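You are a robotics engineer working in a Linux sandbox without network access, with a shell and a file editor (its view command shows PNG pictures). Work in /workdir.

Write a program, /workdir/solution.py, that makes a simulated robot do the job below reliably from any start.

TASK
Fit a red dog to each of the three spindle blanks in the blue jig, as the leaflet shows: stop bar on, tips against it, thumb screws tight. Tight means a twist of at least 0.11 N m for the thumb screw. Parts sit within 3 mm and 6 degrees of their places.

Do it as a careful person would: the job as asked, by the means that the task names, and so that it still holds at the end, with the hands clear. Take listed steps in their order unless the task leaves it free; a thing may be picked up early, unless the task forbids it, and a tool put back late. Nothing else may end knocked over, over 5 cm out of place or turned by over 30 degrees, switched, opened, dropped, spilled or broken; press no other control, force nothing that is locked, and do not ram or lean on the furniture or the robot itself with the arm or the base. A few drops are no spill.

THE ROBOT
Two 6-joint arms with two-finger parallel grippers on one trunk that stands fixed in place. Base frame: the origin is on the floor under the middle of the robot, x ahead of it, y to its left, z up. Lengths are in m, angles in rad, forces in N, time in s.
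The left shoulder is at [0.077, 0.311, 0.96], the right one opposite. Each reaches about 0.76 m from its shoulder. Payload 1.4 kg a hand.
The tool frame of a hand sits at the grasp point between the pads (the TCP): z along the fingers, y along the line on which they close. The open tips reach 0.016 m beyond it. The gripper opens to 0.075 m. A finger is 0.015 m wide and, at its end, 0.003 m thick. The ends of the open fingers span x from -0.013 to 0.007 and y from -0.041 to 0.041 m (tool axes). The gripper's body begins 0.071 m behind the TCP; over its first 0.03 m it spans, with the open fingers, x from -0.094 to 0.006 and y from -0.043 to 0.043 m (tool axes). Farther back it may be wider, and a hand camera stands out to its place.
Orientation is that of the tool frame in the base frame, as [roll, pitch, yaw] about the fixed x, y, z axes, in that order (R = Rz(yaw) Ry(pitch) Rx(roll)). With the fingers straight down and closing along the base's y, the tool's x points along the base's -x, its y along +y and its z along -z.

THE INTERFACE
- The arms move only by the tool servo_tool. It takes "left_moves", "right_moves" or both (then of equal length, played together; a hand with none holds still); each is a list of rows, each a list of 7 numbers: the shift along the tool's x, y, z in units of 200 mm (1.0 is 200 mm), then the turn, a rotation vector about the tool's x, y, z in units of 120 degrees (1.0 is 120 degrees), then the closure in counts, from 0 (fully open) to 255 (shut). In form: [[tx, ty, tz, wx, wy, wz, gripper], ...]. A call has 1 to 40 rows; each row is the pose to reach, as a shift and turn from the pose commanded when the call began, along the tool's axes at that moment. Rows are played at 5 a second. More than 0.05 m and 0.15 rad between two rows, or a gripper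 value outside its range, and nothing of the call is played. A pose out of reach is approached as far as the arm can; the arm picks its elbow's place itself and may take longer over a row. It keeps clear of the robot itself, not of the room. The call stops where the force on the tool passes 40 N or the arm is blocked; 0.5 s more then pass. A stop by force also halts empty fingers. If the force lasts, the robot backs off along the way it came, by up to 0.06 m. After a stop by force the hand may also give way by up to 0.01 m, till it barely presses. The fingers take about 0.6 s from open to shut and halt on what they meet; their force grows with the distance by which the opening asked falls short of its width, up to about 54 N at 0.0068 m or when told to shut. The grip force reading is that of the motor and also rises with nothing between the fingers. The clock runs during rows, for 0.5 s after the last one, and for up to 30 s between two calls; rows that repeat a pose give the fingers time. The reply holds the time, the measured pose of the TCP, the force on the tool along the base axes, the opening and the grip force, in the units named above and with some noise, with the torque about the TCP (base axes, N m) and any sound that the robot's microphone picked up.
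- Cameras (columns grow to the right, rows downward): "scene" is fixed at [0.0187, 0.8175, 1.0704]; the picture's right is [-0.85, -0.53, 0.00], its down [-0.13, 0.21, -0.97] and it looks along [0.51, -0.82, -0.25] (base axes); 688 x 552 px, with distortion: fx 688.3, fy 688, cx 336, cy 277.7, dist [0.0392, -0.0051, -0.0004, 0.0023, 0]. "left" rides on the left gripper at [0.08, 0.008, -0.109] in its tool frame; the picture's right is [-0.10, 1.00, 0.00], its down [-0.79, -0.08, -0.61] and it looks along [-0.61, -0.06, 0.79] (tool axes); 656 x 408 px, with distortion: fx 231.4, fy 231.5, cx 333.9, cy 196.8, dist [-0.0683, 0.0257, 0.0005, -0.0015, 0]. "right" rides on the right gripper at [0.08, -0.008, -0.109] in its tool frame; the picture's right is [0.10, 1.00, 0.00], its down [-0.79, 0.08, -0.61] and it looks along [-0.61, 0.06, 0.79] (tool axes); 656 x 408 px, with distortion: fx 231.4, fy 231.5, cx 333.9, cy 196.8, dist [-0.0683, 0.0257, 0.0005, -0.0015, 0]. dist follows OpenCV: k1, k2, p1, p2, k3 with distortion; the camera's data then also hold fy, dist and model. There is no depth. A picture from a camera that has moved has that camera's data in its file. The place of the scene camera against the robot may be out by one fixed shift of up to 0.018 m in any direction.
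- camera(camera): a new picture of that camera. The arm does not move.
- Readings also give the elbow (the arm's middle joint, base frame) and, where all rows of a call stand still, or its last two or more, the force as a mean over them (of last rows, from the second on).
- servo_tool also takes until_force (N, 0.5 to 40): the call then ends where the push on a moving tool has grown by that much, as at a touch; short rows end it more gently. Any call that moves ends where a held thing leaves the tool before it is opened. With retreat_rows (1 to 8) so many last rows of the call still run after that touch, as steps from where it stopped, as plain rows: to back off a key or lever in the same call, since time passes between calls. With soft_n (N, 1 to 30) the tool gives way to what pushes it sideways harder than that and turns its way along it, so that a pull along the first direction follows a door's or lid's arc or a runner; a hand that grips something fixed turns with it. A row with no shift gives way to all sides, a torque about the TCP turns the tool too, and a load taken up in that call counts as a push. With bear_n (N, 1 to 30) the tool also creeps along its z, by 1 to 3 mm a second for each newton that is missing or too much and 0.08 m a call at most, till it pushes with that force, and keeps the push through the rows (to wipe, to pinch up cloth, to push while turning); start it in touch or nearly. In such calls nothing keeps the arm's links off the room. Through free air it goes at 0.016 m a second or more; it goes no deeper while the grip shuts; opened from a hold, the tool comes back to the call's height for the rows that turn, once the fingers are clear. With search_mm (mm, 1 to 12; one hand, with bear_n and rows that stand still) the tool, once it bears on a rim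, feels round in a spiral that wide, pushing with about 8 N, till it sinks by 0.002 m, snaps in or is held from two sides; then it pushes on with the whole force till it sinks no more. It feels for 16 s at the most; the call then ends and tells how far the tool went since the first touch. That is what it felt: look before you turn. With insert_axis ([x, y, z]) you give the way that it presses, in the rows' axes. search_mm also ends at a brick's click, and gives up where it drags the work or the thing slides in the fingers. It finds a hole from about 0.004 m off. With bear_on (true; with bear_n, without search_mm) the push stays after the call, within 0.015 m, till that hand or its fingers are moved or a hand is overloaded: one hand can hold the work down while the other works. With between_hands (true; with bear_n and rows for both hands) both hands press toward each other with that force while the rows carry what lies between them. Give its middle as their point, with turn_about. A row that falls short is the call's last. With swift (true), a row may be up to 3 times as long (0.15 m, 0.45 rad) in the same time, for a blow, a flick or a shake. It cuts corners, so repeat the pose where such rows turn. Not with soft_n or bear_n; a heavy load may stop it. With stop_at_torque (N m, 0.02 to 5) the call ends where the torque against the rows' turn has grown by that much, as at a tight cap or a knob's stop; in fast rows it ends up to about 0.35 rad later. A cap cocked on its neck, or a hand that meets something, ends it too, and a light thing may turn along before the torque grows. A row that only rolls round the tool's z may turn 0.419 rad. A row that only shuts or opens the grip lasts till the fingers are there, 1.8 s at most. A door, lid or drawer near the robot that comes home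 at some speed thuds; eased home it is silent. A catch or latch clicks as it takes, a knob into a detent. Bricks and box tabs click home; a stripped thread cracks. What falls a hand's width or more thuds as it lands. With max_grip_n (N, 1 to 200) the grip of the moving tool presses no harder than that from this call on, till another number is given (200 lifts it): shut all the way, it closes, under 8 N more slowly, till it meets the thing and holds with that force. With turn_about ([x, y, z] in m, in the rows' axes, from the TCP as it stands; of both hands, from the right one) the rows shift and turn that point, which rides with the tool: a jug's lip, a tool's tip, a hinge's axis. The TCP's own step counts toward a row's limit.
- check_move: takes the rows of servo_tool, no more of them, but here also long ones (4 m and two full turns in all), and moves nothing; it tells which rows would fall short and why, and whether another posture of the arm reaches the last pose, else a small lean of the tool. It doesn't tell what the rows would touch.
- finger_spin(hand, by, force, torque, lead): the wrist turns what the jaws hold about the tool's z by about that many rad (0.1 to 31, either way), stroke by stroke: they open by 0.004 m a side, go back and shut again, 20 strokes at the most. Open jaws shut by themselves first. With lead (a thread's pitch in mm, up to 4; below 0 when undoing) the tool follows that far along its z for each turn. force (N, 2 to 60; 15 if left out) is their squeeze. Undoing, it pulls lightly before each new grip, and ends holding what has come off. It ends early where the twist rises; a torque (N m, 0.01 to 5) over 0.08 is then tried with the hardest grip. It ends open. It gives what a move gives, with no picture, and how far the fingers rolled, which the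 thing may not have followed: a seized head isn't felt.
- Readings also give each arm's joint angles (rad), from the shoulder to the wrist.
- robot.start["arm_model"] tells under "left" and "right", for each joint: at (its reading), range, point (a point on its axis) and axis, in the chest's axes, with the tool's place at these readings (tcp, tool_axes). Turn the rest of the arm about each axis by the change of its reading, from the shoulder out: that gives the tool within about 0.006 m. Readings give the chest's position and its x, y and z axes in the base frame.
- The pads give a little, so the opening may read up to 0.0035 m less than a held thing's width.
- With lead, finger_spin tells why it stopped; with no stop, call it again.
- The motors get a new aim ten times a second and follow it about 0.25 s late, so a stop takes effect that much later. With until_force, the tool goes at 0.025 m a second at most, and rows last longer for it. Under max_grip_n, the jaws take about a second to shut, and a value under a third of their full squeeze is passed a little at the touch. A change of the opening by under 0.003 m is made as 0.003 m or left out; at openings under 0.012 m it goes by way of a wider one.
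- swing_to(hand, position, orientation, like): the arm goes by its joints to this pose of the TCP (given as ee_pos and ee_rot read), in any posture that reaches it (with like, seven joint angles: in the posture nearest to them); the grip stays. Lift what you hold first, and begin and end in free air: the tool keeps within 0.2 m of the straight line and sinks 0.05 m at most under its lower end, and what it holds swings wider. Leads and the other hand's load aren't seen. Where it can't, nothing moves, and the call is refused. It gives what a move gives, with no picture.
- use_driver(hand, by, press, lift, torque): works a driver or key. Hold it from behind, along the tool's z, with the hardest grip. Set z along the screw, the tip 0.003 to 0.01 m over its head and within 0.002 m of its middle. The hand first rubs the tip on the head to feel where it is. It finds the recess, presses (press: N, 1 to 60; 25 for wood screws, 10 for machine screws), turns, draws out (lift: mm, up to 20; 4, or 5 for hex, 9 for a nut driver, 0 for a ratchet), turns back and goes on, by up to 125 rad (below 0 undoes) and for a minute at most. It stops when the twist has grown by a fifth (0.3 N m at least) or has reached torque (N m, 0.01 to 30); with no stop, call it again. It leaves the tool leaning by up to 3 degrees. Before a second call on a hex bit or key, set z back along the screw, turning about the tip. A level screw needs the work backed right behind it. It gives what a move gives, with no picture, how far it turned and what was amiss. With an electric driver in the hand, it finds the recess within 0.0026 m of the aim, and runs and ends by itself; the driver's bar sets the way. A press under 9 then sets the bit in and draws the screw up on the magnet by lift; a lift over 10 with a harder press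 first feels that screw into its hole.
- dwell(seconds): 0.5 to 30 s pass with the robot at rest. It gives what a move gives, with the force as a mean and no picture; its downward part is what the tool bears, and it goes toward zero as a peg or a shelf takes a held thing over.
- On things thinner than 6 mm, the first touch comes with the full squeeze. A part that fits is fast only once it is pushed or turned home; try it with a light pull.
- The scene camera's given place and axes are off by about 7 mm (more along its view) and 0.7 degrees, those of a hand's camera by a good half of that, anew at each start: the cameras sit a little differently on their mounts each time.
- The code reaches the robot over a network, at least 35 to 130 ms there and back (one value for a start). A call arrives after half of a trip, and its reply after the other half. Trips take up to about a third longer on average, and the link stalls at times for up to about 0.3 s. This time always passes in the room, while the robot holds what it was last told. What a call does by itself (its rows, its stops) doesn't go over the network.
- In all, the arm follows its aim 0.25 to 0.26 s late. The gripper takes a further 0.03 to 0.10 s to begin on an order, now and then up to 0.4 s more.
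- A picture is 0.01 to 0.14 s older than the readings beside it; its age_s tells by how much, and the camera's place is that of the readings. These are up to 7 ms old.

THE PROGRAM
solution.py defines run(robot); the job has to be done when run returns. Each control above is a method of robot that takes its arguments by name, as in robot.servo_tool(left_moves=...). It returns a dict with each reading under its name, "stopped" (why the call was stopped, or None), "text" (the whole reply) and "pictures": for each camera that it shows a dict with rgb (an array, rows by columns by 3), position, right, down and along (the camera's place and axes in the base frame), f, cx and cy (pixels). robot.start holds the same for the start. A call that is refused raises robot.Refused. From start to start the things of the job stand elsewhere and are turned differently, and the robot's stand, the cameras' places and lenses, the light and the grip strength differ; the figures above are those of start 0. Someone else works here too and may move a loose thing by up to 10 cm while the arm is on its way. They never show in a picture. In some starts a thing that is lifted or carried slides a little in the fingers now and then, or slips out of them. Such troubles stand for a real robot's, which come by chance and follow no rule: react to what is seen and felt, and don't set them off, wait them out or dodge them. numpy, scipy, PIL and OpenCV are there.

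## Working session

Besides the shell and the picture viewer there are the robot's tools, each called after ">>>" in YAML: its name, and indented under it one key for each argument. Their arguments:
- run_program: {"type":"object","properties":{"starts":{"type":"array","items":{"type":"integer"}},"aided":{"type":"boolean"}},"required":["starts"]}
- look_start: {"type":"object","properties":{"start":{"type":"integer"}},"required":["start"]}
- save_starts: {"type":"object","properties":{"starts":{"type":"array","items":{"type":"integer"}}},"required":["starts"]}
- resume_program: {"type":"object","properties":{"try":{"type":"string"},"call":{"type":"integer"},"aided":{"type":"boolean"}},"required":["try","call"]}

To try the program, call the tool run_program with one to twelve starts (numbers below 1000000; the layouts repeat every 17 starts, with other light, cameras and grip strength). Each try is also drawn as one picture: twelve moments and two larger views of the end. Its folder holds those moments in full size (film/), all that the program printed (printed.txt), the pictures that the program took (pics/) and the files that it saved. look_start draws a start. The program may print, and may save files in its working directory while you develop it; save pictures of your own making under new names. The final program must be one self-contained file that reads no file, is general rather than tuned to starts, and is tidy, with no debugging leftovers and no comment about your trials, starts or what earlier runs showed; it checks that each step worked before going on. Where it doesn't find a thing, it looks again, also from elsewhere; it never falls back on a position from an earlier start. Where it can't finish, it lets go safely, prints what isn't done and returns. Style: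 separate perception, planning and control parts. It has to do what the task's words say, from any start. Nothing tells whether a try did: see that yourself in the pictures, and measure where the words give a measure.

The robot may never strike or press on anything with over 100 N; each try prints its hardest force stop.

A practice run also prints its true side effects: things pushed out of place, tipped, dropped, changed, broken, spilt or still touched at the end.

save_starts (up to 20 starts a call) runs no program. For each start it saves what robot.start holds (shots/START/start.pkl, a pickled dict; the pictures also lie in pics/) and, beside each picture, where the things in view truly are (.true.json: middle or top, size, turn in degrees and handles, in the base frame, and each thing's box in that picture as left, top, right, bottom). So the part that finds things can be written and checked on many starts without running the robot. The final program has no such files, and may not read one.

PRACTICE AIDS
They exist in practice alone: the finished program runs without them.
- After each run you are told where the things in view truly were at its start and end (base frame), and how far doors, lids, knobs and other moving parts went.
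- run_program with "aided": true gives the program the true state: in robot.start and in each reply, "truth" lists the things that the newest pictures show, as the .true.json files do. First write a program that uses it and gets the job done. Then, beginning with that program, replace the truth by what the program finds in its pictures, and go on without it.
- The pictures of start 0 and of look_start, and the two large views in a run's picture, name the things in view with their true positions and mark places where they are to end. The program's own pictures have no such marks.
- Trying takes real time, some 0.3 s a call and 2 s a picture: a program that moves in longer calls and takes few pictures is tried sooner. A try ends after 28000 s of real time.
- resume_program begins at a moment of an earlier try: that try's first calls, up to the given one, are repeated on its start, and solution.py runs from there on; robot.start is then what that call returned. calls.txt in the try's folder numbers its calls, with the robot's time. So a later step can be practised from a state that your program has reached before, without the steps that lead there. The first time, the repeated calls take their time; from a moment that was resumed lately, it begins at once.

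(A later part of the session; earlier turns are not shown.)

```bash
cd /workdir && cat src/00_head.py src/30_vision.py src/35_calibration.py
```

```text
"""Fits three carrier dogs to three spindle blanks in the setting jig.

Order of work: stop bar, dogs, blanks, thumb screws. The hand cameras locate every
thing by fitting its outline, and the jig serves as the target that calibrates them.
Lengths are in metres and angles in radians, except in the drawings of the things (mm).
A pose is a 4 x 4 matrix in the base frame; a twist is a rotation vector and a shift.
"""
import functools
import itertools
from dataclasses import dataclass

import cv2
import numpy as np
from scipy.optimize import least_squares
from scipy.spatial import ConvexHull, cKDTree
from scipy.spatial.transform import Rotation

MM = 0.001
DEG = np.pi / 180
X, Y, Z = np.eye(3)
SIDES = ('left', 'right')
TABLE_TOP = 0.74
inv = np.linalg.inv
norm = np.linalg.norm


class Setback(Exception):
    """A step did not work out."""
# ======================================================================================
# Perception: pictures and outlines
# ======================================================================================

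def stiffness(turns, shifts):
    """The weight matrix of a belief in a pose, from its standard deviations."""
    return np.diag(1 / np.r_[np.broadcast_to(turns, 3), np.broadcast_to(shifts, 3)] ** 2)


FREE = stiffness(20 * DEG, 15 * MM)
RESTING = stiffness(np.array([0.3, 0.3, 20]) * DEG, np.array([15, 15, 0.5]) * MM)
FIXED = stiffness(0.001 * DEG, 0.001 * MM)
EDGE_NOISE = 1.0
SECTORS = 8


def colour_masks(image):
    red, green, blue = np.moveaxis(cv2.GaussianBlur(image, (0, 0), 0.7) + 2, -1, 0)
    top = np.maximum(np.maximum(red, green), blue)
    low = np.minimum(np.minimum(red, green), blue)
    yellow = (np.minimum(red, green) - blue > 0.45 * top) & (red > 0.95 * green) & (top > 25)
    scarlet = (red > 1.75 * green) & (red > 1.75 * blue) & (top > 25)
    grey = top - low < 0.25 * top
    return {'yellow': yellow, 'red': scarlet,
            'blue': (blue > 1.45 * red) & (blue > 1.12 * green) & (top > 25),
            'wood': (red > 1.08 * green) & (red > 1.3 * blue) & (top > 25) & ~yellow & ~scarlet,
            'white': grey & (top > 70), 'steel': top - low < 0.35 * top}


class Shot:
    """One picture of a hand camera, with the belief in where that camera was."""

    def __init__(self, picture, side, readings, gap, bystanders):
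        self.side, self.readings, self.gap, self.bystanders = side, readings, gap, bystanders
        self.rgb = np.asarray(picture['rgb'], np.uint8)
        self.lens = np.array([[picture['f'], 0, picture['cx']],
                              [0, picture.get('fy', picture['f']), picture['cy']], [0, 0, 1.0]])
        self.distortion = np.array(picture.get('dist', np.zeros(5)), float)
        self.pose, self.weight = np.eye(4), FIXED
        self.covered = np.zeros(self.rgb.shape[:2], bool)
        self.cache = {}

    @property
    def eye(self):
        return self.pose[:3, 3]

    def cached(self, key, make):
        if key not in self.cache:
            self.cache[key] = make()
        return self.cache[key]

    @property
    def image(self):
        return self.cached('image', lambda: self.rgb.astype(np.float32))

    def colour(self, name):
        return self.cached('colours', lambda: colour_masks(self.image))[name]

    def pixels(self, points, pose=None):
        """Pixels of base frame points; far outside the picture for those behind the lens."""
        pose = self.pose if pose is None else pose
        local = (points - pose[:3, 3]) @ pose[:3, :3]
        depth = np.maximum(local[..., 2], 1e-3)
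        x, y = np.clip(local[..., 0] / depth, -2.5, 2.5), np.clip(local[..., 1] / depth, -2.5, 2.5)
        k1, k2, p1, p2, k3 = self.distortion
        r2 = x * x + y * y
        gain = 1 + r2 * (k1 + r2 * (k2 + r2 * k3))
        bent = np.stack([x * gain + 2 * p1 * x * y + p2 * (r2 + 2 * x * x),
                         y * gain + p1 * (r2 + 2 * y * y) + 2 * p2 * x * y], -1)
        return np.where(local[..., 2:] > 0.015, bent * np.diag(self.lens)[:2] + self.lens[:2, 2], -1e4)

    def ray(self, pixel):
        flat = cv2.undistortPoints(np.array([[pixel]], float), self.lens, self.distortion).ravel()
        return unit(self.pose[:3, :3] @ np.r_[flat, 1])

    def cells(self, pixels):
        """Row and column of each pixel, and whether it is in the open part of the picture."""
        height, width = self.covered.shape
        column = np.clip(np.rint(pixels[..., 0]), 0, width - 1).astype(int)
        row = np.clip(np.rint(pixels[..., 1]), 0, height - 1).astype(int)
        inside = (column > 2) & (column < width - 3) & (row > 2) & (row < height - 3)
        return row, column, inside & ~self.covered[row, column]

    def silhouette(self, things, swell):
        """The pixels that some things take up, widened by a number of pixels."""
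        mask = np.zeros(self.covered.shape, np.uint8)
        for thing in things:
            points, owners = SKINS[thing.kind]
            pixels = self.pixels(carry(thing.pose, points))
            for owner in range(owners.max() + 1):
                part = pixels[(owners == owner) & (np.abs(pixels).max(1) < 900)]
                if len(part) > 2:
                    cv2.fillConvexPoly(mask, cv2.convexHull(part.round().astype(np.int32)), 1)
        disc = cv2.getStructuringElement(cv2.MORPH_ELLIPSE, (2 * swell + 1,) * 2)
        return cv2.dilate(mask, disc) > 0

    def edge_maps(self, slack):
        """For each sector of directions: is there an edge that way within some pixels?"""
        def make():
            smooth = cv2.GaussianBlur(self.image, (0, 0), 0.8)
            du, dv = cv2.Sobel(smooth, -1, 1, 0) / 8, cv2.Sobel(smooth, -1, 0, 1) / 8
            angles = np.arange(SECTORS) * np.pi / SECTORS
            slopes = [norm(du * np.float32(np.cos(a)) + dv * np.float32(np.sin(a)), axis=2)
                      for a in angles]
            disc = cv2.getStructuringElement(cv2.MORPH_ELLIPSE, (2 * slack + 1,) * 2)
            maps = []
            for k, slope in enumerate(slopes):
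                sharp = np.maximum(slope - slopes[k - SECTORS // 2] - 0.5, 0)
                maps.append(cv2.GaussianBlur(cv2.dilate(sharp / (sharp + 4), disc), (0, 0),
                                             0.5 + slack / 2))
            return (255 * np.array(maps)).astype(np.uint8)
        return self.cached(slack, make)

    def find_edges(self, pixels, normals, reach):
        """The offset along each normal to the likeliest edge, and that edge's clarity."""
        steps = np.arange(-reach - 1.5, reach + 1.51, 0.5)
        tangents = normals @ [[0, -1], [1, 0]]
        profile = 0
        for aside in (-1, 0, 1):
            spots = (pixels + aside * tangents)[:, None] + steps[:, None] * normals[:, None]
            profile = profile + cv2.remap(self.image, spots.astype(np.float32), None,
                                          cv2.INTER_CUBIC, borderMode=cv2.BORDER_REPLICATE) / 3
        slope = norm(profile[:, 3:] - profile[:, :-3], axis=2) / 1.5
        middles = (steps[4:-1] + steps[1:-4]) / 2
        before, here, after = slope[:, :-2], slope[:, 1:-1], slope[:, 2:]
        offsets = middles + 0.25 * (before - after) / np.minimum(before - 2 * here + after, -1e-6)
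        merit = ((here >= before) & (here > after) & (here > 2)) * here / (here + 12)
        merit = merit * np.exp(-0.5 * (middles / (0.8 * reach)) ** 2)
        best = np.arange(len(pixels)), merit.argmax(1)
        found = merit[best] > 0
        return np.where(found, offsets[best], 0), found * here[best] ** 2 / (here[best] ** 2 + 64)


def unhidden(eye, points, things, owner=None):
    """Which points, of an owner or of none, can be seen from an eye past some things."""
    seen = np.ones(len(points), bool)
    for thing in ([owner] if owner else []) + things:
        rays = points[seen] - eye
        to_middle = thing.middle - eye
        along = np.clip(rays @ to_middle / (np.sum(rays ** 2, axis=1) + 1e-12), 0, 1)
        if (norm(along[:, None] * rays - to_middle, axis=1) < thing.shape.size).any():
            back = inv(thing.pose)
            swell = 0.7 * MM if 'finger' in thing.kind and thing is not owner else -0.15 * MM
            seen[seen] = ~thing.shape.hides(carry(back, eye), carry(back, points[seen]), swell)
    return seen


def outline(shot, view, thing, blockers, crop=True):
    """A thing's visible edge points from a camera pose, with their pixels, normals and strokes."""
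    eye = view[:3, 3]
    points = carry(thing.pose, thing.shape.edge_points(carry(inv(thing.pose), eye)))
    pixels = shot.pixels(points, view)
    chosen = np.nonzero(shot.cells(pixels)[2] if crop else pixels[:, 0] > -1e3)[0]
    chosen = chosen[unhidden(eye, points[chosen], blockers, thing)]
    ahead = points[chosen] + 1e-4 * thing.shape.directions[chosen] @ thing.pose[:3, :3].T
    normals = unit(shot.pixels(ahead, view) - pixels[chosen]) @ [[0, 1], [-1, 0]]
    return points[chosen], pixels[chosen], normals, thing.shape.numbers[chosen]


def uncrowded(pixels, normals, strokes):
    """Which edge points have no other edge running close beside them."""
    clear = np.ones(len(pixels), bool)
    if len(pixels):
        pairs = cKDTree(pixels).query_pairs(4.0, output_type='ndarray')
        a, b = np.r_[pairs, pairs[:, ::-1]].T
        step = pixels[b] - pixels[a]
        beside = np.abs(np.sum(step * normals[a], axis=1))
        parallel = np.abs(np.sum(normals[a] * normals[b], axis=1)) > 0.8
        clear[a[(strokes[a] != strokes[b]) & parallel & (beside > 0.3) & (beside < 2.2)
                & (np.sum(step ** 2, axis=1) - beside ** 2 < 4)]] = False
    return clear


@dataclass
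class Fit:
    """Poses and weights of the shots and then the things, and how well each thing matched."""
    poses: list
    weights: list
    match: np.ndarray
    support: np.ndarray


def align(shots, things, weights, scenery=(), reaches=(5, 3, 2, 2), shot_weights=None):
    """Moves the cameras and the things, against the weights of their present poses, until the
    things' outlines lie on the edges in the pictures. The scenery only blocks the view."""
    beliefs = [body.pose for body in list(shots) + list(things)]
    poses = list(beliefs)
    size = 6 * len(poses)
    prior = np.zeros((size, size))
    for k, weight in enumerate(list(shot_weights or [s.weight for s in shots]) + list(weights)):
        prior[6 * k:6 * k + 6, 6 * k:6 * k + 6] = weight
    for reach in reaches:
        placed = [thing.at(pose) for thing, pose in zip(things, poses[len(shots):])]
        blocks = []
        for (s, shot), (t, thing) in itertools.product(enumerate(shots), enumerate(placed)):
            blockers = placed[:t] + placed[t + 1:] + list(scenery) + shot.bystanders
            points, pixels, normals, strokes = outline(shot, poses[s], thing, blockers)
            if reach < 3:
                kept = uncrowded(pixels, normals, strokes)
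                points, pixels, normals = points[kept], pixels[kept], normals[kept]
            if len(points) < 3:
                continue
            slope = np.stack([np.sum((shot.pixels(points + 1e-5 * axis, poses[s]) - pixels)
                                     * normals, axis=1) / 1e-5 for axis in (X, Y, Z)], 1)
            effect = np.c_[-np.cross(points - poses[s][:3, 3], slope), -slope,
                           np.cross(points - thing.pose[:3, 3], slope), slope]
            first = 6 * (len(shots) + t)
            blocks.append((t, np.r_[6 * s:6 * s + 6, first:first + 6], effect,
                           *shot.find_edges(pixels, normals, reach)))
        pull = prior @ np.concatenate([twist_between(*pair) for pair in zip(poses, beliefs)])
        step = np.zeros(size)
        for width in reach / np.array([1, 2, 3, 4]):
            total, push = prior.copy(), pull.copy()
            for _, columns, effect, offsets, clarity in blocks:
                trust = clarity / (1 + ((offsets - effect @ step[columns]) / width) ** 2) ** 2
                weighted = effect.T * trust / EDGE_NOISE ** 2
                total[np.ix_(columns, columns)] += weighted @ effect
                push[columns] += weighted @ offsets
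            step = np.linalg.solve(total, push)
        poses = [nudge(pose, twist) for pose, twist in zip(poses, step.reshape(-1, 6))]
    hits, support = np.zeros(len(things)), np.zeros(len(things))
    for t, columns, effect, offsets, clarity in blocks:
        hits[t] += np.sum((np.abs(offsets - effect @ step[columns]) < 0.8) & (clarity > 0.1))
        support[t] += len(offsets)
    spread = inv(total)
    return Fit(poses, [inv(spread[k:k + 6, k:k + 6]) for k in range(0, size, 6)],
               hits / np.maximum(support, 1), support)


def painted_points(shot, thing, blockers):
    """Visible points of a thing's coloured faces, by colour."""
    points, owners = SKINS[thing.kind]
    points = carry(thing.pose, points)
    colours = np.array(thing.shape.colours)[owners]
    seen = unhidden(shot.eye, points, blockers, thing)
    return {name: points[seen & (colours == name)] for name in set(thing.shape.colours) - {None}}


def colour_match(shots, thing, scenery):
    """For each of a thing's colours, the share of its visible surface that has that colour."""
    counts = {}
    for shot in shots:
        for name, points in painted_points(shot, thing, scenery + shot.bystanders).items():
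            row, column, inside = shot.cells(shot.pixels(points))
            counts[name] = counts.get(name, 0) + np.array(
                [np.sum(shot.colour(name)[row, column] & inside), inside.sum()])
    return {name: (hits + 1) / (count + 3) for name, (hits, count) in counts.items()}


def rate_guesses(shots, thing, offsets, scenery, slack):
    """How well a thing matches the pictures when it is shifted by each of some offsets."""
    edge_sum, edge_count, colour_sum, colour_count = np.zeros((4, len(offsets)))
    for shot in shots:
        blockers = scenery + shot.bystanders
        points, _, normals, _ = outline(shot, shot.pose, thing, blockers, crop=False)
        thin = slice(None, None, len(points) // 150 + 1)
        sector = np.rint(heading(normals[thin]) / np.pi * SECTORS).astype(int) % SECTORS
        row, column, inside = shot.cells(shot.pixels(points[thin] + offsets[:, None]))
        edge_sum += np.sum(shot.edge_maps(slack)[sector, row, column] * inside, axis=1) / 255
        edge_count += inside.sum(1)
        for name, points in painted_points(shot, thing, blockers).items():
            thin = slice(None, None, len(points) // 80 + 1)
            row, column, inside = shot.cells(shot.pixels(points[thin] + offsets[:, None]))
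            colour_sum += np.sum(shot.colour(name)[row, column] & inside, axis=1)
            colour_count += inside.sum(1)
    return edge_sum / (edge_count + 15) + 0.6 * colour_sum / (colour_count + 8)
# ======================================================================================
# Perception: where the hands and their cameras truly are
# ======================================================================================

def picture_pose(picture):
    """The camera pose that the motors' readings give."""
    axes = np.array([picture['right'], picture['down'], picture['along']], float).T
    pose = shift(picture['position'])
    pose[:3, :3] = Rotation.from_matrix(axes).as_matrix()
    return pose


def read_pose(reply, side):
    pose = shift(reply[side + '_ee_pos'])
    pose[:3, :3] = Rotation.from_euler('xyz', reply[side + '_ee_rot']).as_matrix()
    return pose


ROUGH_CAMERA = stiffness(3 * DEG, 12 * MM)
CAMERA_SCATTER = stiffness(0.3 * DEG, 1.2 * MM)
USUAL_TORQUES = np.array([0, 9, 5, 0, 0, 0])
USUAL_SAG = np.array([0, 1, 0.3, 7, 7, 1]) / 1000
SAG_SPREAD = np.array([0.1, 1, 2, 6, 10, 10]) / 1000
TRUNK_SPREAD = np.array([0.5 * DEG, 0.8 * DEG, 3 * MM])


class Calibration:
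    """How one arm's true joints differ from its readings, and the true seat of its camera."""

    def __init__(self, side, given_mount):
        self.side, self.given_mount = side, given_mount
        self.ideal = self.chain = Chain(side)
        self.mount = self.finger_mount = given_mount
        self.mount_weight = stiffness(0.5 * DEG, 6 * MM)
        self.offsets, self.sag = np.zeros(6), USUAL_SAG
        self.sightings = []

    def errors(self, joints):
        """What has to be added to the readings in a posture, or in many."""
        return self.offsets + self.sag * (self.ideal.weight_torques(joints) - USUAL_TORQUES)

    def place(self, shot):
        """Sets a shot's camera pose by the arm's readings, and marks what the hand covers."""
        tool = self.chain.tool(shot.readings + self.errors(shot.readings))
        shot.pose = tool @ self.mount
        shot.weight = CAMERA_SCATTER if len(self.sightings) > 2 else ROUGH_CAMERA
        shot.covered = shot.silhouette(
            hand_things(shot.pose @ inv(self.finger_mount), shot.gap)[:3], 2)

    def fit_mount(self, shots):
        """Finds the camera's seat from the edges of the fingers; tells how well they matched."""
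        best = None
        for offset in grid((-5, 0, 5), (-5, 0, 5), (-8, 0, 8)) * MM:
            mount, weight, match = self.given_mount @ shift(offset), self.mount_weight, 0
            for shot in shots:
                shot.pose, shot.covered = mount, np.zeros_like(shot.covered)
                fingers = hand_things(np.eye(4), shot.gap)[:2]
                fit = align([shot], fingers, [FIXED] * 2, shot_weights=[weight])
                mount, weight, match = fit.poses[0], fit.weights[0], match + fit.match.mean()
            if best is None or match > best[0]:
                best = match, mount, weight
        match, self.finger_mount, self.mount_weight = best
        self.mount = self.finger_mount
        return match / len(shots)


@dataclass
class Sighting:
    """A thing that lies on the table as a camera saw it, and the weight of that view."""
    readings: np.ndarray
    mark: Thing
    seen: np.ndarray
    weight: np.ndarray


def root(*weights):
    """What scales a twist to standard deviations, under several independent errors."""
    return np.linalg.cholesky(inv(sum(inv(weight) for weight in weights))).T


def calibrate(calibrations):
    """Fits trunk, sag, joint offsets, camera seats and the sighted things to all sightings."""
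    marks = list({id(s.mark): s.mark for c in calibrations for s in c.sightings}.values())
    starts = [mark.pose for mark in marks]
    roots = [np.array([root(s.weight, CAMERA_SCATTER) for s in c.sightings]) for c in calibrations]
    seats = [inv(root(c.mount_weight, stiffness(0.1 * DEG, 0.3 * MM))) for c in calibrations]

    def adopt(values):
        trunk, sag, arms, places = np.split(values, [3, 9, 33])
        roll, pitch, rise = trunk * TRUNK_SPREAD
        for c, own, seat in zip(calibrations, arms.reshape(2, 12), seats):
            c.chain = Chain(c.side, shift(rise * Z) @ turn([roll, pitch, 0]))
            c.sag, c.offsets = USUAL_SAG + sag * SAG_SPREAD, own[:6] * 2.5 * DEG
            c.mount = nudge(c.finger_mount, seat @ own[6:])
        for mark, start, (yaw, x, y) in zip(marks, starts, 0.1 * places.reshape(-1, 3)):
            mark.pose = nudge(start, np.r_[0, 0, yaw, x, y, 0])

    def residuals(values):
        adopt(values)
        rows = [values]
        for c, own_roots in zip(calibrations, roots):
            if c.sightings:
                readings = np.array([s.readings for s in c.sightings])
                views = c.chain.tool(readings + c.errors(readings)) @ c.mount
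                seen = np.array([s.mark.pose @ inv(s.seen) for s in c.sightings])
                rows.append((own_roots @ twist_between(seen, views)[..., None]).ravel())
        return np.concatenate(rows)

    guess = np.zeros(33 + 3 * len(marks))
    guess[9:15], guess[21:27] = (c.offsets / (2.5 * DEG) for c in calibrations)
    adopt(least_squares(residuals, guess, loss='soft_l1', f_scale=2.0, max_nfev=10).x)
```

```bash
cd /workdir && cat src/40_scene.py src/50_paths.py
```

```text
# ======================================================================================
# Perception: the things on the table
# ======================================================================================

@dataclass
class Kind:
    """What to expect of a kind of thing: number, colour, and the ways in which it can lie."""
    count: int
    colour: str
    attitudes: tuple = (np.eye(4),)
    period: float = 360 * DEG
    area: float = 0.0


FITTINGS = {'jig': Kind(1, 'blue', area=0.004), 'leaflet': Kind(1, 'white', area=0.01),
            'dog board': Kind(1, 'wood', area=0.006), 'blank board': Kind(1, 'wood', area=0.006)}
PARTS = {'bar': Kind(1, 'yellow', (np.eye(4), turn(Y, 90 * DEG)), 180 * DEG, 4e-4),
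         'dog': Kind(3, 'red', (np.eye(4), turn(Y, 90 * DEG)), 360 * DEG, 8e-5),
         'screw': Kind(3, 'yellow', tuple(turn(Y, np.array([0, 45, 70, 93, 180]) * DEG)),
                       360 * DEG, 8e-5),
         'blank': Kind(3, 'steel', (turn(Y, 90 * DEG),), 360 * DEG, 3e-4)}
BOARDS = ('dog board', 'blank board')
WORK_AREA = np.array([(0.16, -0.62), (0.95, 0.66)])
SETTLED = stiffness(np.array([0.02, 0.02, 0.3]) * DEG, np.array([1, 1, 0.02]) * MM)
ON_TABLE = stiffness(np.array([0.02, 0.02, 10]) * DEG, np.array([15, 15, 0.02]) * MM)


def on_level(shot, pixel, height):
    ray = shot.ray(pixel)
    return shot.eye + ray * (height - shot.eye[2]) / min(ray[2], -1e-3)


def in_work_area(point):
    return bool(np.all((point[:2] > WORK_AREA[0]) & (point[:2] < WORK_AREA[1])))


def best_few(guesses, count, distance, angle):
    """The best rated of (rating, pose) pairs, leaving out those that are nearly alike."""
    kept = []
    for _, pose in sorted(guesses, key=lambda guess: -guess[0]):
        twists = [twist_between(pose, other) for other in kept]
        if all(norm(t[:3]) > angle or norm(t[3:]) > distance for t in twists):
            kept.append(pose)
            if len(kept) == count:
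                break
    return kept


def try_poses(shots, kind, poses, offsets, scenery, slack):
    """Rates each pose at the best of some offsets."""
    guesses = []
    for pose in poses:
        ratings = rate_guesses(shots, Thing(kind, pose), offsets, scenery, slack)
        guesses.append((ratings.max(), shift(offsets[ratings.argmax()]) @ pose))
    return guesses


class Scene:
    """All that is known to be on the table; a held part is not among it."""

    def __init__(self):
        self.things = []

    def all(self, *kinds):
        return [thing for thing in self.things if thing.kind in kinds]

    def one(self, kind):
        return next(iter(self.all(kind)), None)

    def others(self, *things):
        return [thing for thing in self.things if thing not in things]

    def blobs(self, shot, kind, height):
        """Area and middle pixel of the patches of a kind's colour that nothing known explains."""
        alike = [thing for thing in self.things
                 if thing.kind == 'leaflet' or kind.colour in thing.shape.colours
                 or (kind.colour == 'steel' and thing.kind == 'jig')]
        mask = shot.colour(kind.colour) & ~shot.covered & ~shot.silhouette(alike + shot.bystanders, 4)
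        mask = cv2.morphologyEx(mask.astype(np.uint8), cv2.MORPH_CLOSE, np.ones((3, 3)))
        _, _, boxes, middles = cv2.connectedComponentsWithStats(mask)
        found = []
        for count, pixel in zip(boxes[1:, cv2.CC_STAT_AREA], middles[1:]):
            if count > 25:
                point = on_level(shot, pixel, height)
                depth = (point - shot.eye) @ shot.pose[:3, 2]
                if in_work_area(point) and count * (depth / shot.lens[0, 0]) ** 2 > kind.area:
                    found.append((count, pixel))
        return found

    def close_in(self, shot, name, pose, scenery):
        """Fits the jig, a board or the leaflet to one picture, from within a centimetre."""
        near = np.arange(-12, 13, 2) * MM
        _, pose = max(try_poses([shot], name, pose @ turn(Z, np.arange(-6, 7, 2) * DEG),
                                grid(near, near, [0]), scenery, 2), key=lambda guess: guess[0])
        fit = align([shot], [Thing(name, pose)], [ON_TABLE], scenery, (8, 6, 4, 3, 2, 2),
                    [10 * ROUGH_CAMERA])
        enough = fit.support[0] / (fit.support[0] + 0.05 * len(SHAPES[name].points))
        seen = inv(fit.poses[0]) @ fit.poses[1]
        colours = colour_match([shot], Thing(name, shot.pose @ seen), scenery)
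        return fit.match[0] * enough * min(1.0, 0.5 + min(colours.values())), pose, seen

    def find_fittings(self, names, shot):
        """Looks for the jig, or for the boards, in each near patch of their colour."""
        height, wide = TABLE_TOP + 0.02, np.arange(-90, 91, 9) * MM
        for _, pixel in sorted(self.blobs(shot, FITTINGS[names[0]], height),
                               key=lambda blob: -blob[0])[:3]:
            anchor = np.r_[on_level(shot, pixel, height)[:2], TABLE_TOP]
            if all(self.one(name) for name in names) or norm(anchor - shot.eye) > 0.5:
                continue
            rated = []
            for name in names:
                looks = 'full ' + name if name in BOARDS else name
                poses = (shift(anchor) @ turn(Z, np.arange(0, 360, 8) * DEG)
                         @ shift(-SHAPES[name].middle * [1, 1, 0]))
                coarse = try_poses([shot], looks, poses, grid(wide, wide, [0]), self.things, 5)
                poses = best_few(coarse, 5, 1.0, 20 * DEG)
                rated += [(*self.close_in(shot, looks, pose, self.things)[:2], name)
                          for pose in poses + [pose @ turn(Z, np.pi) for pose in poses[:2]]]
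            rated.sort(key=lambda entry: -entry[0])
            quality, pose, name = rated[0]
            runner_up = max(rival for rival, other, kind in rated
                            if kind != name or other[:3, 0] @ pose[:3, 0] < 0.9)
            self.note('fitting', name, quality, [(round(runner_up,2),)])
            if quality > max(0.62, runner_up + 0.06) and not self.one(name):
                self.things.append(Thing(name, pose))

    def find_leaflet(self, shots):
        """Looks for the white sheet that stands behind the work."""
        behind = grid((0.75, 0.85), np.arange(-0.4, 0.41, 0.1), TABLE_TOP + np.array([0, 0.1, 0.2]))
        views = sorted(shots, key=lambda shot: -shot.cells(shot.pixels(behind))[2].sum())[:9]
        poses = shift([0.75, 0, TABLE_TOP]) @ turn(Z, np.arange(-35, 36, 5) * DEG)
        offsets = grid(np.arange(-150, 151, 8), np.arange(-400, 401, 12), [0]) * MM
        guesses = try_poses(views, 'leaflet', poses, offsets, self.things, 5)
        fits = [align(views, [Thing('leaflet', pose)], [ON_TABLE], self.things, (12, 9, 7, 5, 4, 3))
                for pose in best_few(guesses, 4, 0.03, 2 * DEG)]
        fit = max(fits, key=lambda fit: fit.match[0])
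        self.note('leaflet', fit.match, fit.support, len(views))
        if fit.match[0] > 0.55:
            self.things.append(Thing('leaflet', fit.poses[-1]))

    def note(self, *a):
        pass

    def sight(self, shot, fitting, spread):
        """A fitting's pose as one picture shows it, for the calibration; None if unclear."""
        scenery = self.others(fitting)
        wide = np.linspace(-spread, spread, 2 * round(spread / 0.006) + 1)
        guesses = try_poses([shot], fitting.kind, fitting.pose @ turn(Z, np.array([-5, 0, 5]) * DEG),
                            grid(wide, wide, [0]), scenery, 4)
        quality, _, seen = max((self.close_in(shot, fitting.kind, pose, scenery)
                                for pose in best_few(guesses, 2, 0.012, 1)), key=lambda e: e[0])
        self.note('sight', shot.side, fitting.kind, round(quality, 2))
        if quality < 0.58:
            return None
        fit = align([shot], [fitting.at(shot.pose @ seen)], [FIXED], (), (3, 2), [ROUGH_CAMERA])
        return Sighting(shot.readings, fitting, inv(fit.poses[0]) @ shot.pose @ seen, fit.weights[0])

    def register(self, shots):
        """Corrects the camera poses by the jig and the boards, and forgets a board that has gone."""
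        marks = self.all('jig', 'dog board', 'blank board')
        fit = align(shots, marks, [FIXED if m.kind == 'jig' else SETTLED for m in marks],
                    self.others(*marks))
        gone = [mark for mark, match, support in zip(marks, fit.match, fit.support)
                if mark.kind != 'jig' and match < 0.35 and support > 0.4 * len(mark.shape.points)]
        if gone:
            self.things = self.others(*gone)
            for shot in shots:
                self.find_fittings(BOARDS, shot)
            return
        for shot, pose, weight in zip(shots, fit.poses, fit.weights):
            shot.pose, shot.weight = pose, weight

    def measure(self, shots, part, weight=FREE, reaches=(5, 3, 2, 2)):
        """Fits a part; gives its pose, the quality of the fit and the edge points behind it."""
        scenery = self.others(part)
        fit = align(shots, [part], [weight], scenery, reaches)
        colour = colour_match(shots, part.at(fit.poses[-1]), scenery)[PARTS[part.kind].colour]
        return fit.poses[-1], fit.match[0] * min(1.0, colour + 0.2), fit.support[0]

    def spot(self, shot, pixel, shots, colour):
        """The point on a pixel's ray that has a colour in all pictures that show it."""
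        points = np.array([on_level(shot, pixel, TABLE_TOP + h) for h in np.arange(4, 110, 2) * MM])
        free = np.min([t.shape.distances(carry(inv(t.pose), points), 0.05)
                       for t in self.all(*FITTINGS) + [FURNITURE]], axis=0)
        votes = np.where(unhidden(shot.eye, points, self.all(*FITTINGS)) & (free > 2 * MM), 0, -9.0)
        votes -= np.abs(free - 11 * MM) / 0.05
        for other in shots:
            row, column, inside = other.cells(other.pixels(points))
            density = other.cached(colour, lambda: cv2.GaussianBlur(
                other.colour(colour).astype(np.float32), (0, 0), 4))
            seen = inside & unhidden(other.eye, points, self.all(*FITTINGS))
            votes += np.where(seen, density[row, column], 0.3)
        return points[votes.argmax()]

    def part_guesses(self, name, anchor, shots):
        kind, guesses = PARTS[name], []
        long = SHAPES[name].size > 0.05
        around = np.arange(-4, 5, 2) * MM
        for attitude in kind.attitudes:
            upright_screw = name == 'screw' and abs(attitude[2, 2]) > 0.99
            yaws = np.arange(0, 1e-3 if upright_screw else kind.period, (6 if long else 15) * DEG)
            for pose in shift(anchor) @ turn(Z, yaws) @ attitude:
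                lengthwise = pose[:3, np.argmax(SHAPES[name].high - SHAPES[name].low)]
                slides = np.arange(-48, 49, 4) * MM if long else np.arange(-12, 13, 4) * MM \
                    if name == 'dog' else np.zeros(1)
                offsets = (slides[:, None, None] * lengthwise
                           + grid(around, around, around[::2])).reshape(-1, 3)
                guesses += try_poses(shots, name, [pose], offsets, self.things, 3 if long else 1)
        return best_few(guesses, 5, 0.01, 25 * DEG)

    def adopt(self, name, poses, shots):
        """Takes in the best fit from some first guesses, if it is good."""
        fits = [self.measure(shots, Thing(name, pose), reaches=(7, 5, 3, 2, 2)) for pose in poses]
        pose, quality, support = max(fits, key=lambda fit: fit[1] * fit[2] / (fit[2] + 30))
        good = quality > 0.45 and support > 50
        if good:
            self.things.append(Thing(name, pose))
        return good

    def find_parts(self, name, shots, wanted):
        """Looks for parts of a kind until the scene has the wanted number."""
        kind, tried = PARTS[name], []
        for _ in range(8):
            if len(self.all(name)) >= wanted:
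                return
            blobs = sorted(((count, shot, pixel) for shot in shots
                            for count, pixel in self.blobs(shot, kind, TABLE_TOP + 0.02)),
                           key=lambda blob: -blob[0])
            anchors = (self.spot(shot, pixel, shots, kind.colour) for _, shot, pixel in blobs)
            anchor = next((a for a in anchors if all(norm(a - b) > 0.012 for b in tried)), None)
            if anchor is None:
                return
            tried.append(anchor)
            views = self.best_views(anchor, shots)
            self.adopt(name, self.part_guesses(name, anchor, views), views)

    def best_views(self, point, shots, count=3):
        """The nearest shots that show a point."""
        showing = [shot for shot in shots if shot.cells(shot.pixels(point))[2]
                   and unhidden(shot.eye, point[None] + 5 * MM * Z, self.all(*FITTINGS))[0]]
        return sorted(showing or shots, key=lambda shot: norm(shot.eye - point))[:count]

    def find_racked_blanks(self, shots, wanted):
        board = self.one('blank board')
        for y in (-50, 0, 50) if board else ():
            place = board.pose @ shift(np.array([0, y, 30]) * MM) @ turn(Y, 90 * DEG)
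            taken = any(norm(b.middle - place[:3, 3]) < 0.03 for b in self.all('blank'))
            if not taken and len(self.all('blank')) < wanted:
                views = self.best_views(place[:3, 3], shots)
                slides = np.arange(-30, 31, 2)[:, None] * MM * place[:3, 2]
                guesses = try_poses(views, 'blank', [place, place @ turn(X, np.pi)], slides,
                                    self.things, 1)
                self.adopt('blank', [pose for _, pose in guesses], views)

    def update(self, shots, wanted):
        """Brings the scene up to date with new pictures; wanted tells the parts not in a hand."""
        self.register(shots)
        for part in self.all(*PARTS):
            views = [shot for shot in shots if norm(shot.eye - part.middle) < 0.32]
            if views and not part.seated:
                pose, quality, support = self.measure(views, part)
                if support > 80 and quality < 0.35:
                    self.things.remove(part)
                elif support > 80 and quality > 0.5 and len(views) > 1:
                    part.pose = pose
        self.find_racked_blanks(shots, wanted['blank'])
        for name in PARTS:
            self.find_parts(name, shots, wanted[name])
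# ======================================================================================
# Planning: clearance, routes and viewpoints
# ======================================================================================

WIDE_OPEN = 0.075
JOINT_MARGIN = 0.1


def resample(chain, waypoints, stride, swing):
    """Joint angles along waypoints, in even steps of at most a stride and a swing of the tool."""
    waypoints = np.array(waypoints)
    fine = np.concatenate([np.linspace(a, b, int(np.abs(b - a).max() / 0.1) + 1, endpoint=False)
                           for a, b in zip(waypoints, waypoints[1:])] + [waypoints[-1:]])
    poses = chain.tool(fine)
    twists = twist_between(poses[:-1], poses[1:])
    effort = np.r_[0, np.cumsum(np.maximum(norm(twists[:, 3:], axis=1) / stride,
                                           norm(twists[:, :3], axis=1) / swing) + 1e-9)]
    marks = np.linspace(0, effort[-1], int(np.ceil(effort[-1])) + 1)
    return np.array([np.interp(marks, effort, column) for column in fine.T]).T


def straight(start, end):
    """Poses along a straight line from one pose to another."""
    twist = twist_between(start, end)
    count = int(max(norm(twist[3:]) / 0.004, norm(twist[:3]) / 0.04)) + 2
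    return np.array([nudge(start, twist * share) for share in np.linspace(0, 1, count)])


def rest_joints(chain):
    return chain.joints(shift([0.26, 0.44 * chain.sign, 1.0]) @ FINGERS_DOWN)


class Mover:
    """An arm as the planner sees it: with its opening and its load, among obstacles."""

    def __init__(self, chain, gap, obstacles, load=None):
        self.chain, self.obstacles = chain, obstacles
        self.things = hand_things(np.eye(4), gap) + ([load] if load else [])
        self.points = skin_of(self.things)

    def room(self, joints, limit):
        _, elbow, wrist, _, tool = self.chain.links(joints)
        links = skin_of([Thing('forearm', elbow), Thing('wrist', wrist)])
        return distances(np.r_[carry(tool, self.points), links], self.obstacles, limit).min()

    def is_clear(self, waypoints, margin):
        """Whether a path keeps a margin, or else the room that its nearer end has."""
        path = resample(self.chain, waypoints, 0.012, 0.08)
        places = self.chain.tool(path)[:, :3, 3]
        ends = [(places[k], self.room(path[k], margin)) for k in (0, -1)]
        for joints, place in zip(path[1:-1], places[1:-1]):
            needed = min(room - MM + 0.3 * norm(place - end) for end, room in ends)
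            if self.room(joints, margin) < min(needed, margin - MM):
                return False
        return True

    def route(self, start, end):
        """Joint waypoints of a clear path, raised or drawn in as far as it takes."""
        def raised(joints, angle):
            return np.clip(joints + [0, -angle, 0, angle, 0, 0], JOINT_LOW + 0.05, JOINT_HIGH - 0.05)

        def drawn_in(joints):
            return np.r_[joints[0], rest_joints(self.chain)[1:]]

        lifts = sorted(itertools.product((0, 0.06, 0.12, 0.2, 0.3, 0.45), repeat=2), key=sum)
        options = [[start, raised(start, first), raised(end, last), end] for first, last in lifts]
        for lift in (0.1, 0.25, 0.45):
            for middle in ([drawn_in(start)], [drawn_in(end)], [drawn_in(start), drawn_in(end)]):
                options.append([start, raised(start, lift), *middle, raised(end, lift), end])
        for margin in (0.022, 0.012):
            for waypoints in options:
                if self.is_clear(waypoints, margin):
                    return waypoints
        raise Setback('no clear path')


def viewpoints(mover, mount, here, probes, reach, eyes=(), margin=0.03):
    """Joint angles, best first, from which a hand camera sees some points well.

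    reach is the range of distances; the view is to differ from those of some other eyes.
    """
    random, count = np.random.default_rng(len(eyes)), 40000
    target = probes.mean(0)
    tilt, bearing = random.uniform(0, 65 * DEG, count), random.uniform(-np.pi, np.pi, count)
    tools = (turn(Z, bearing) @ turn(Y, tilt) @ turn(Z, random.uniform(-np.pi, np.pi, count))
             @ FINGERS_DOWN)
    aside, above = random.uniform(-0.7, 0.7, count), random.uniform(0.05, 0.6, count)
    sight = np.einsum('nij,nj->ni', (tools @ mount)[:, :3, :3],
                      unit(np.c_[aside, -above, np.ones(count)]))
    distance = random.uniform(*reach, count)
    tools[:, :3, 3] = target - sight * distance[:, None] - (tools @ mount)[:, :3, 3]
    cameras, joints = tools @ mount, mover.chain.joints(tools)
    cost = 12 * distance + 0.3 * np.abs(joints - here).max(1) + 0.3 * tilt
    cost += np.abs(aside) * 0.7 + np.abs(above - 0.4) + 0.7 * sight[:, 2]
    for eye in eyes:
        cost += 3 * np.exp(-(angle_between(-sight, eye - target) / (45 * DEG)) ** 2)
    usable = np.nonzero((joint_room(joints) > JOINT_MARGIN) & (sight[:, 2] < -0.35)
                        & (tools[:, 2, 3] > TABLE_TOP + margin + 0.02))[0]
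    rated = []
    for k in usable[np.argsort(cost[usable])][:2000]:
        tool, eye = tools[k], cameras[k, :3, 3]
        if mover.room(joints[k], margin) >= margin:
            own = [thing.at(tool @ thing.pose) for thing in mover.things if thing.kind != 'camera']
            local = carry(inv(cameras[k]), probes)
            seen = (np.abs(local[:, :2]) < local[:, 2:] * [1.25, 0.78]).all(1)
            seen &= unhidden(eye, probes, own + mover.obstacles)
            rated.append((cost[k] + 5 * (1 - seen.mean()), k))
            if len(rated) == 200 or (len(rated) > 5 and min(rated)[0] < cost[k]):
                break
    return [joints[k] for _, k in sorted(rated)[:6]]
```

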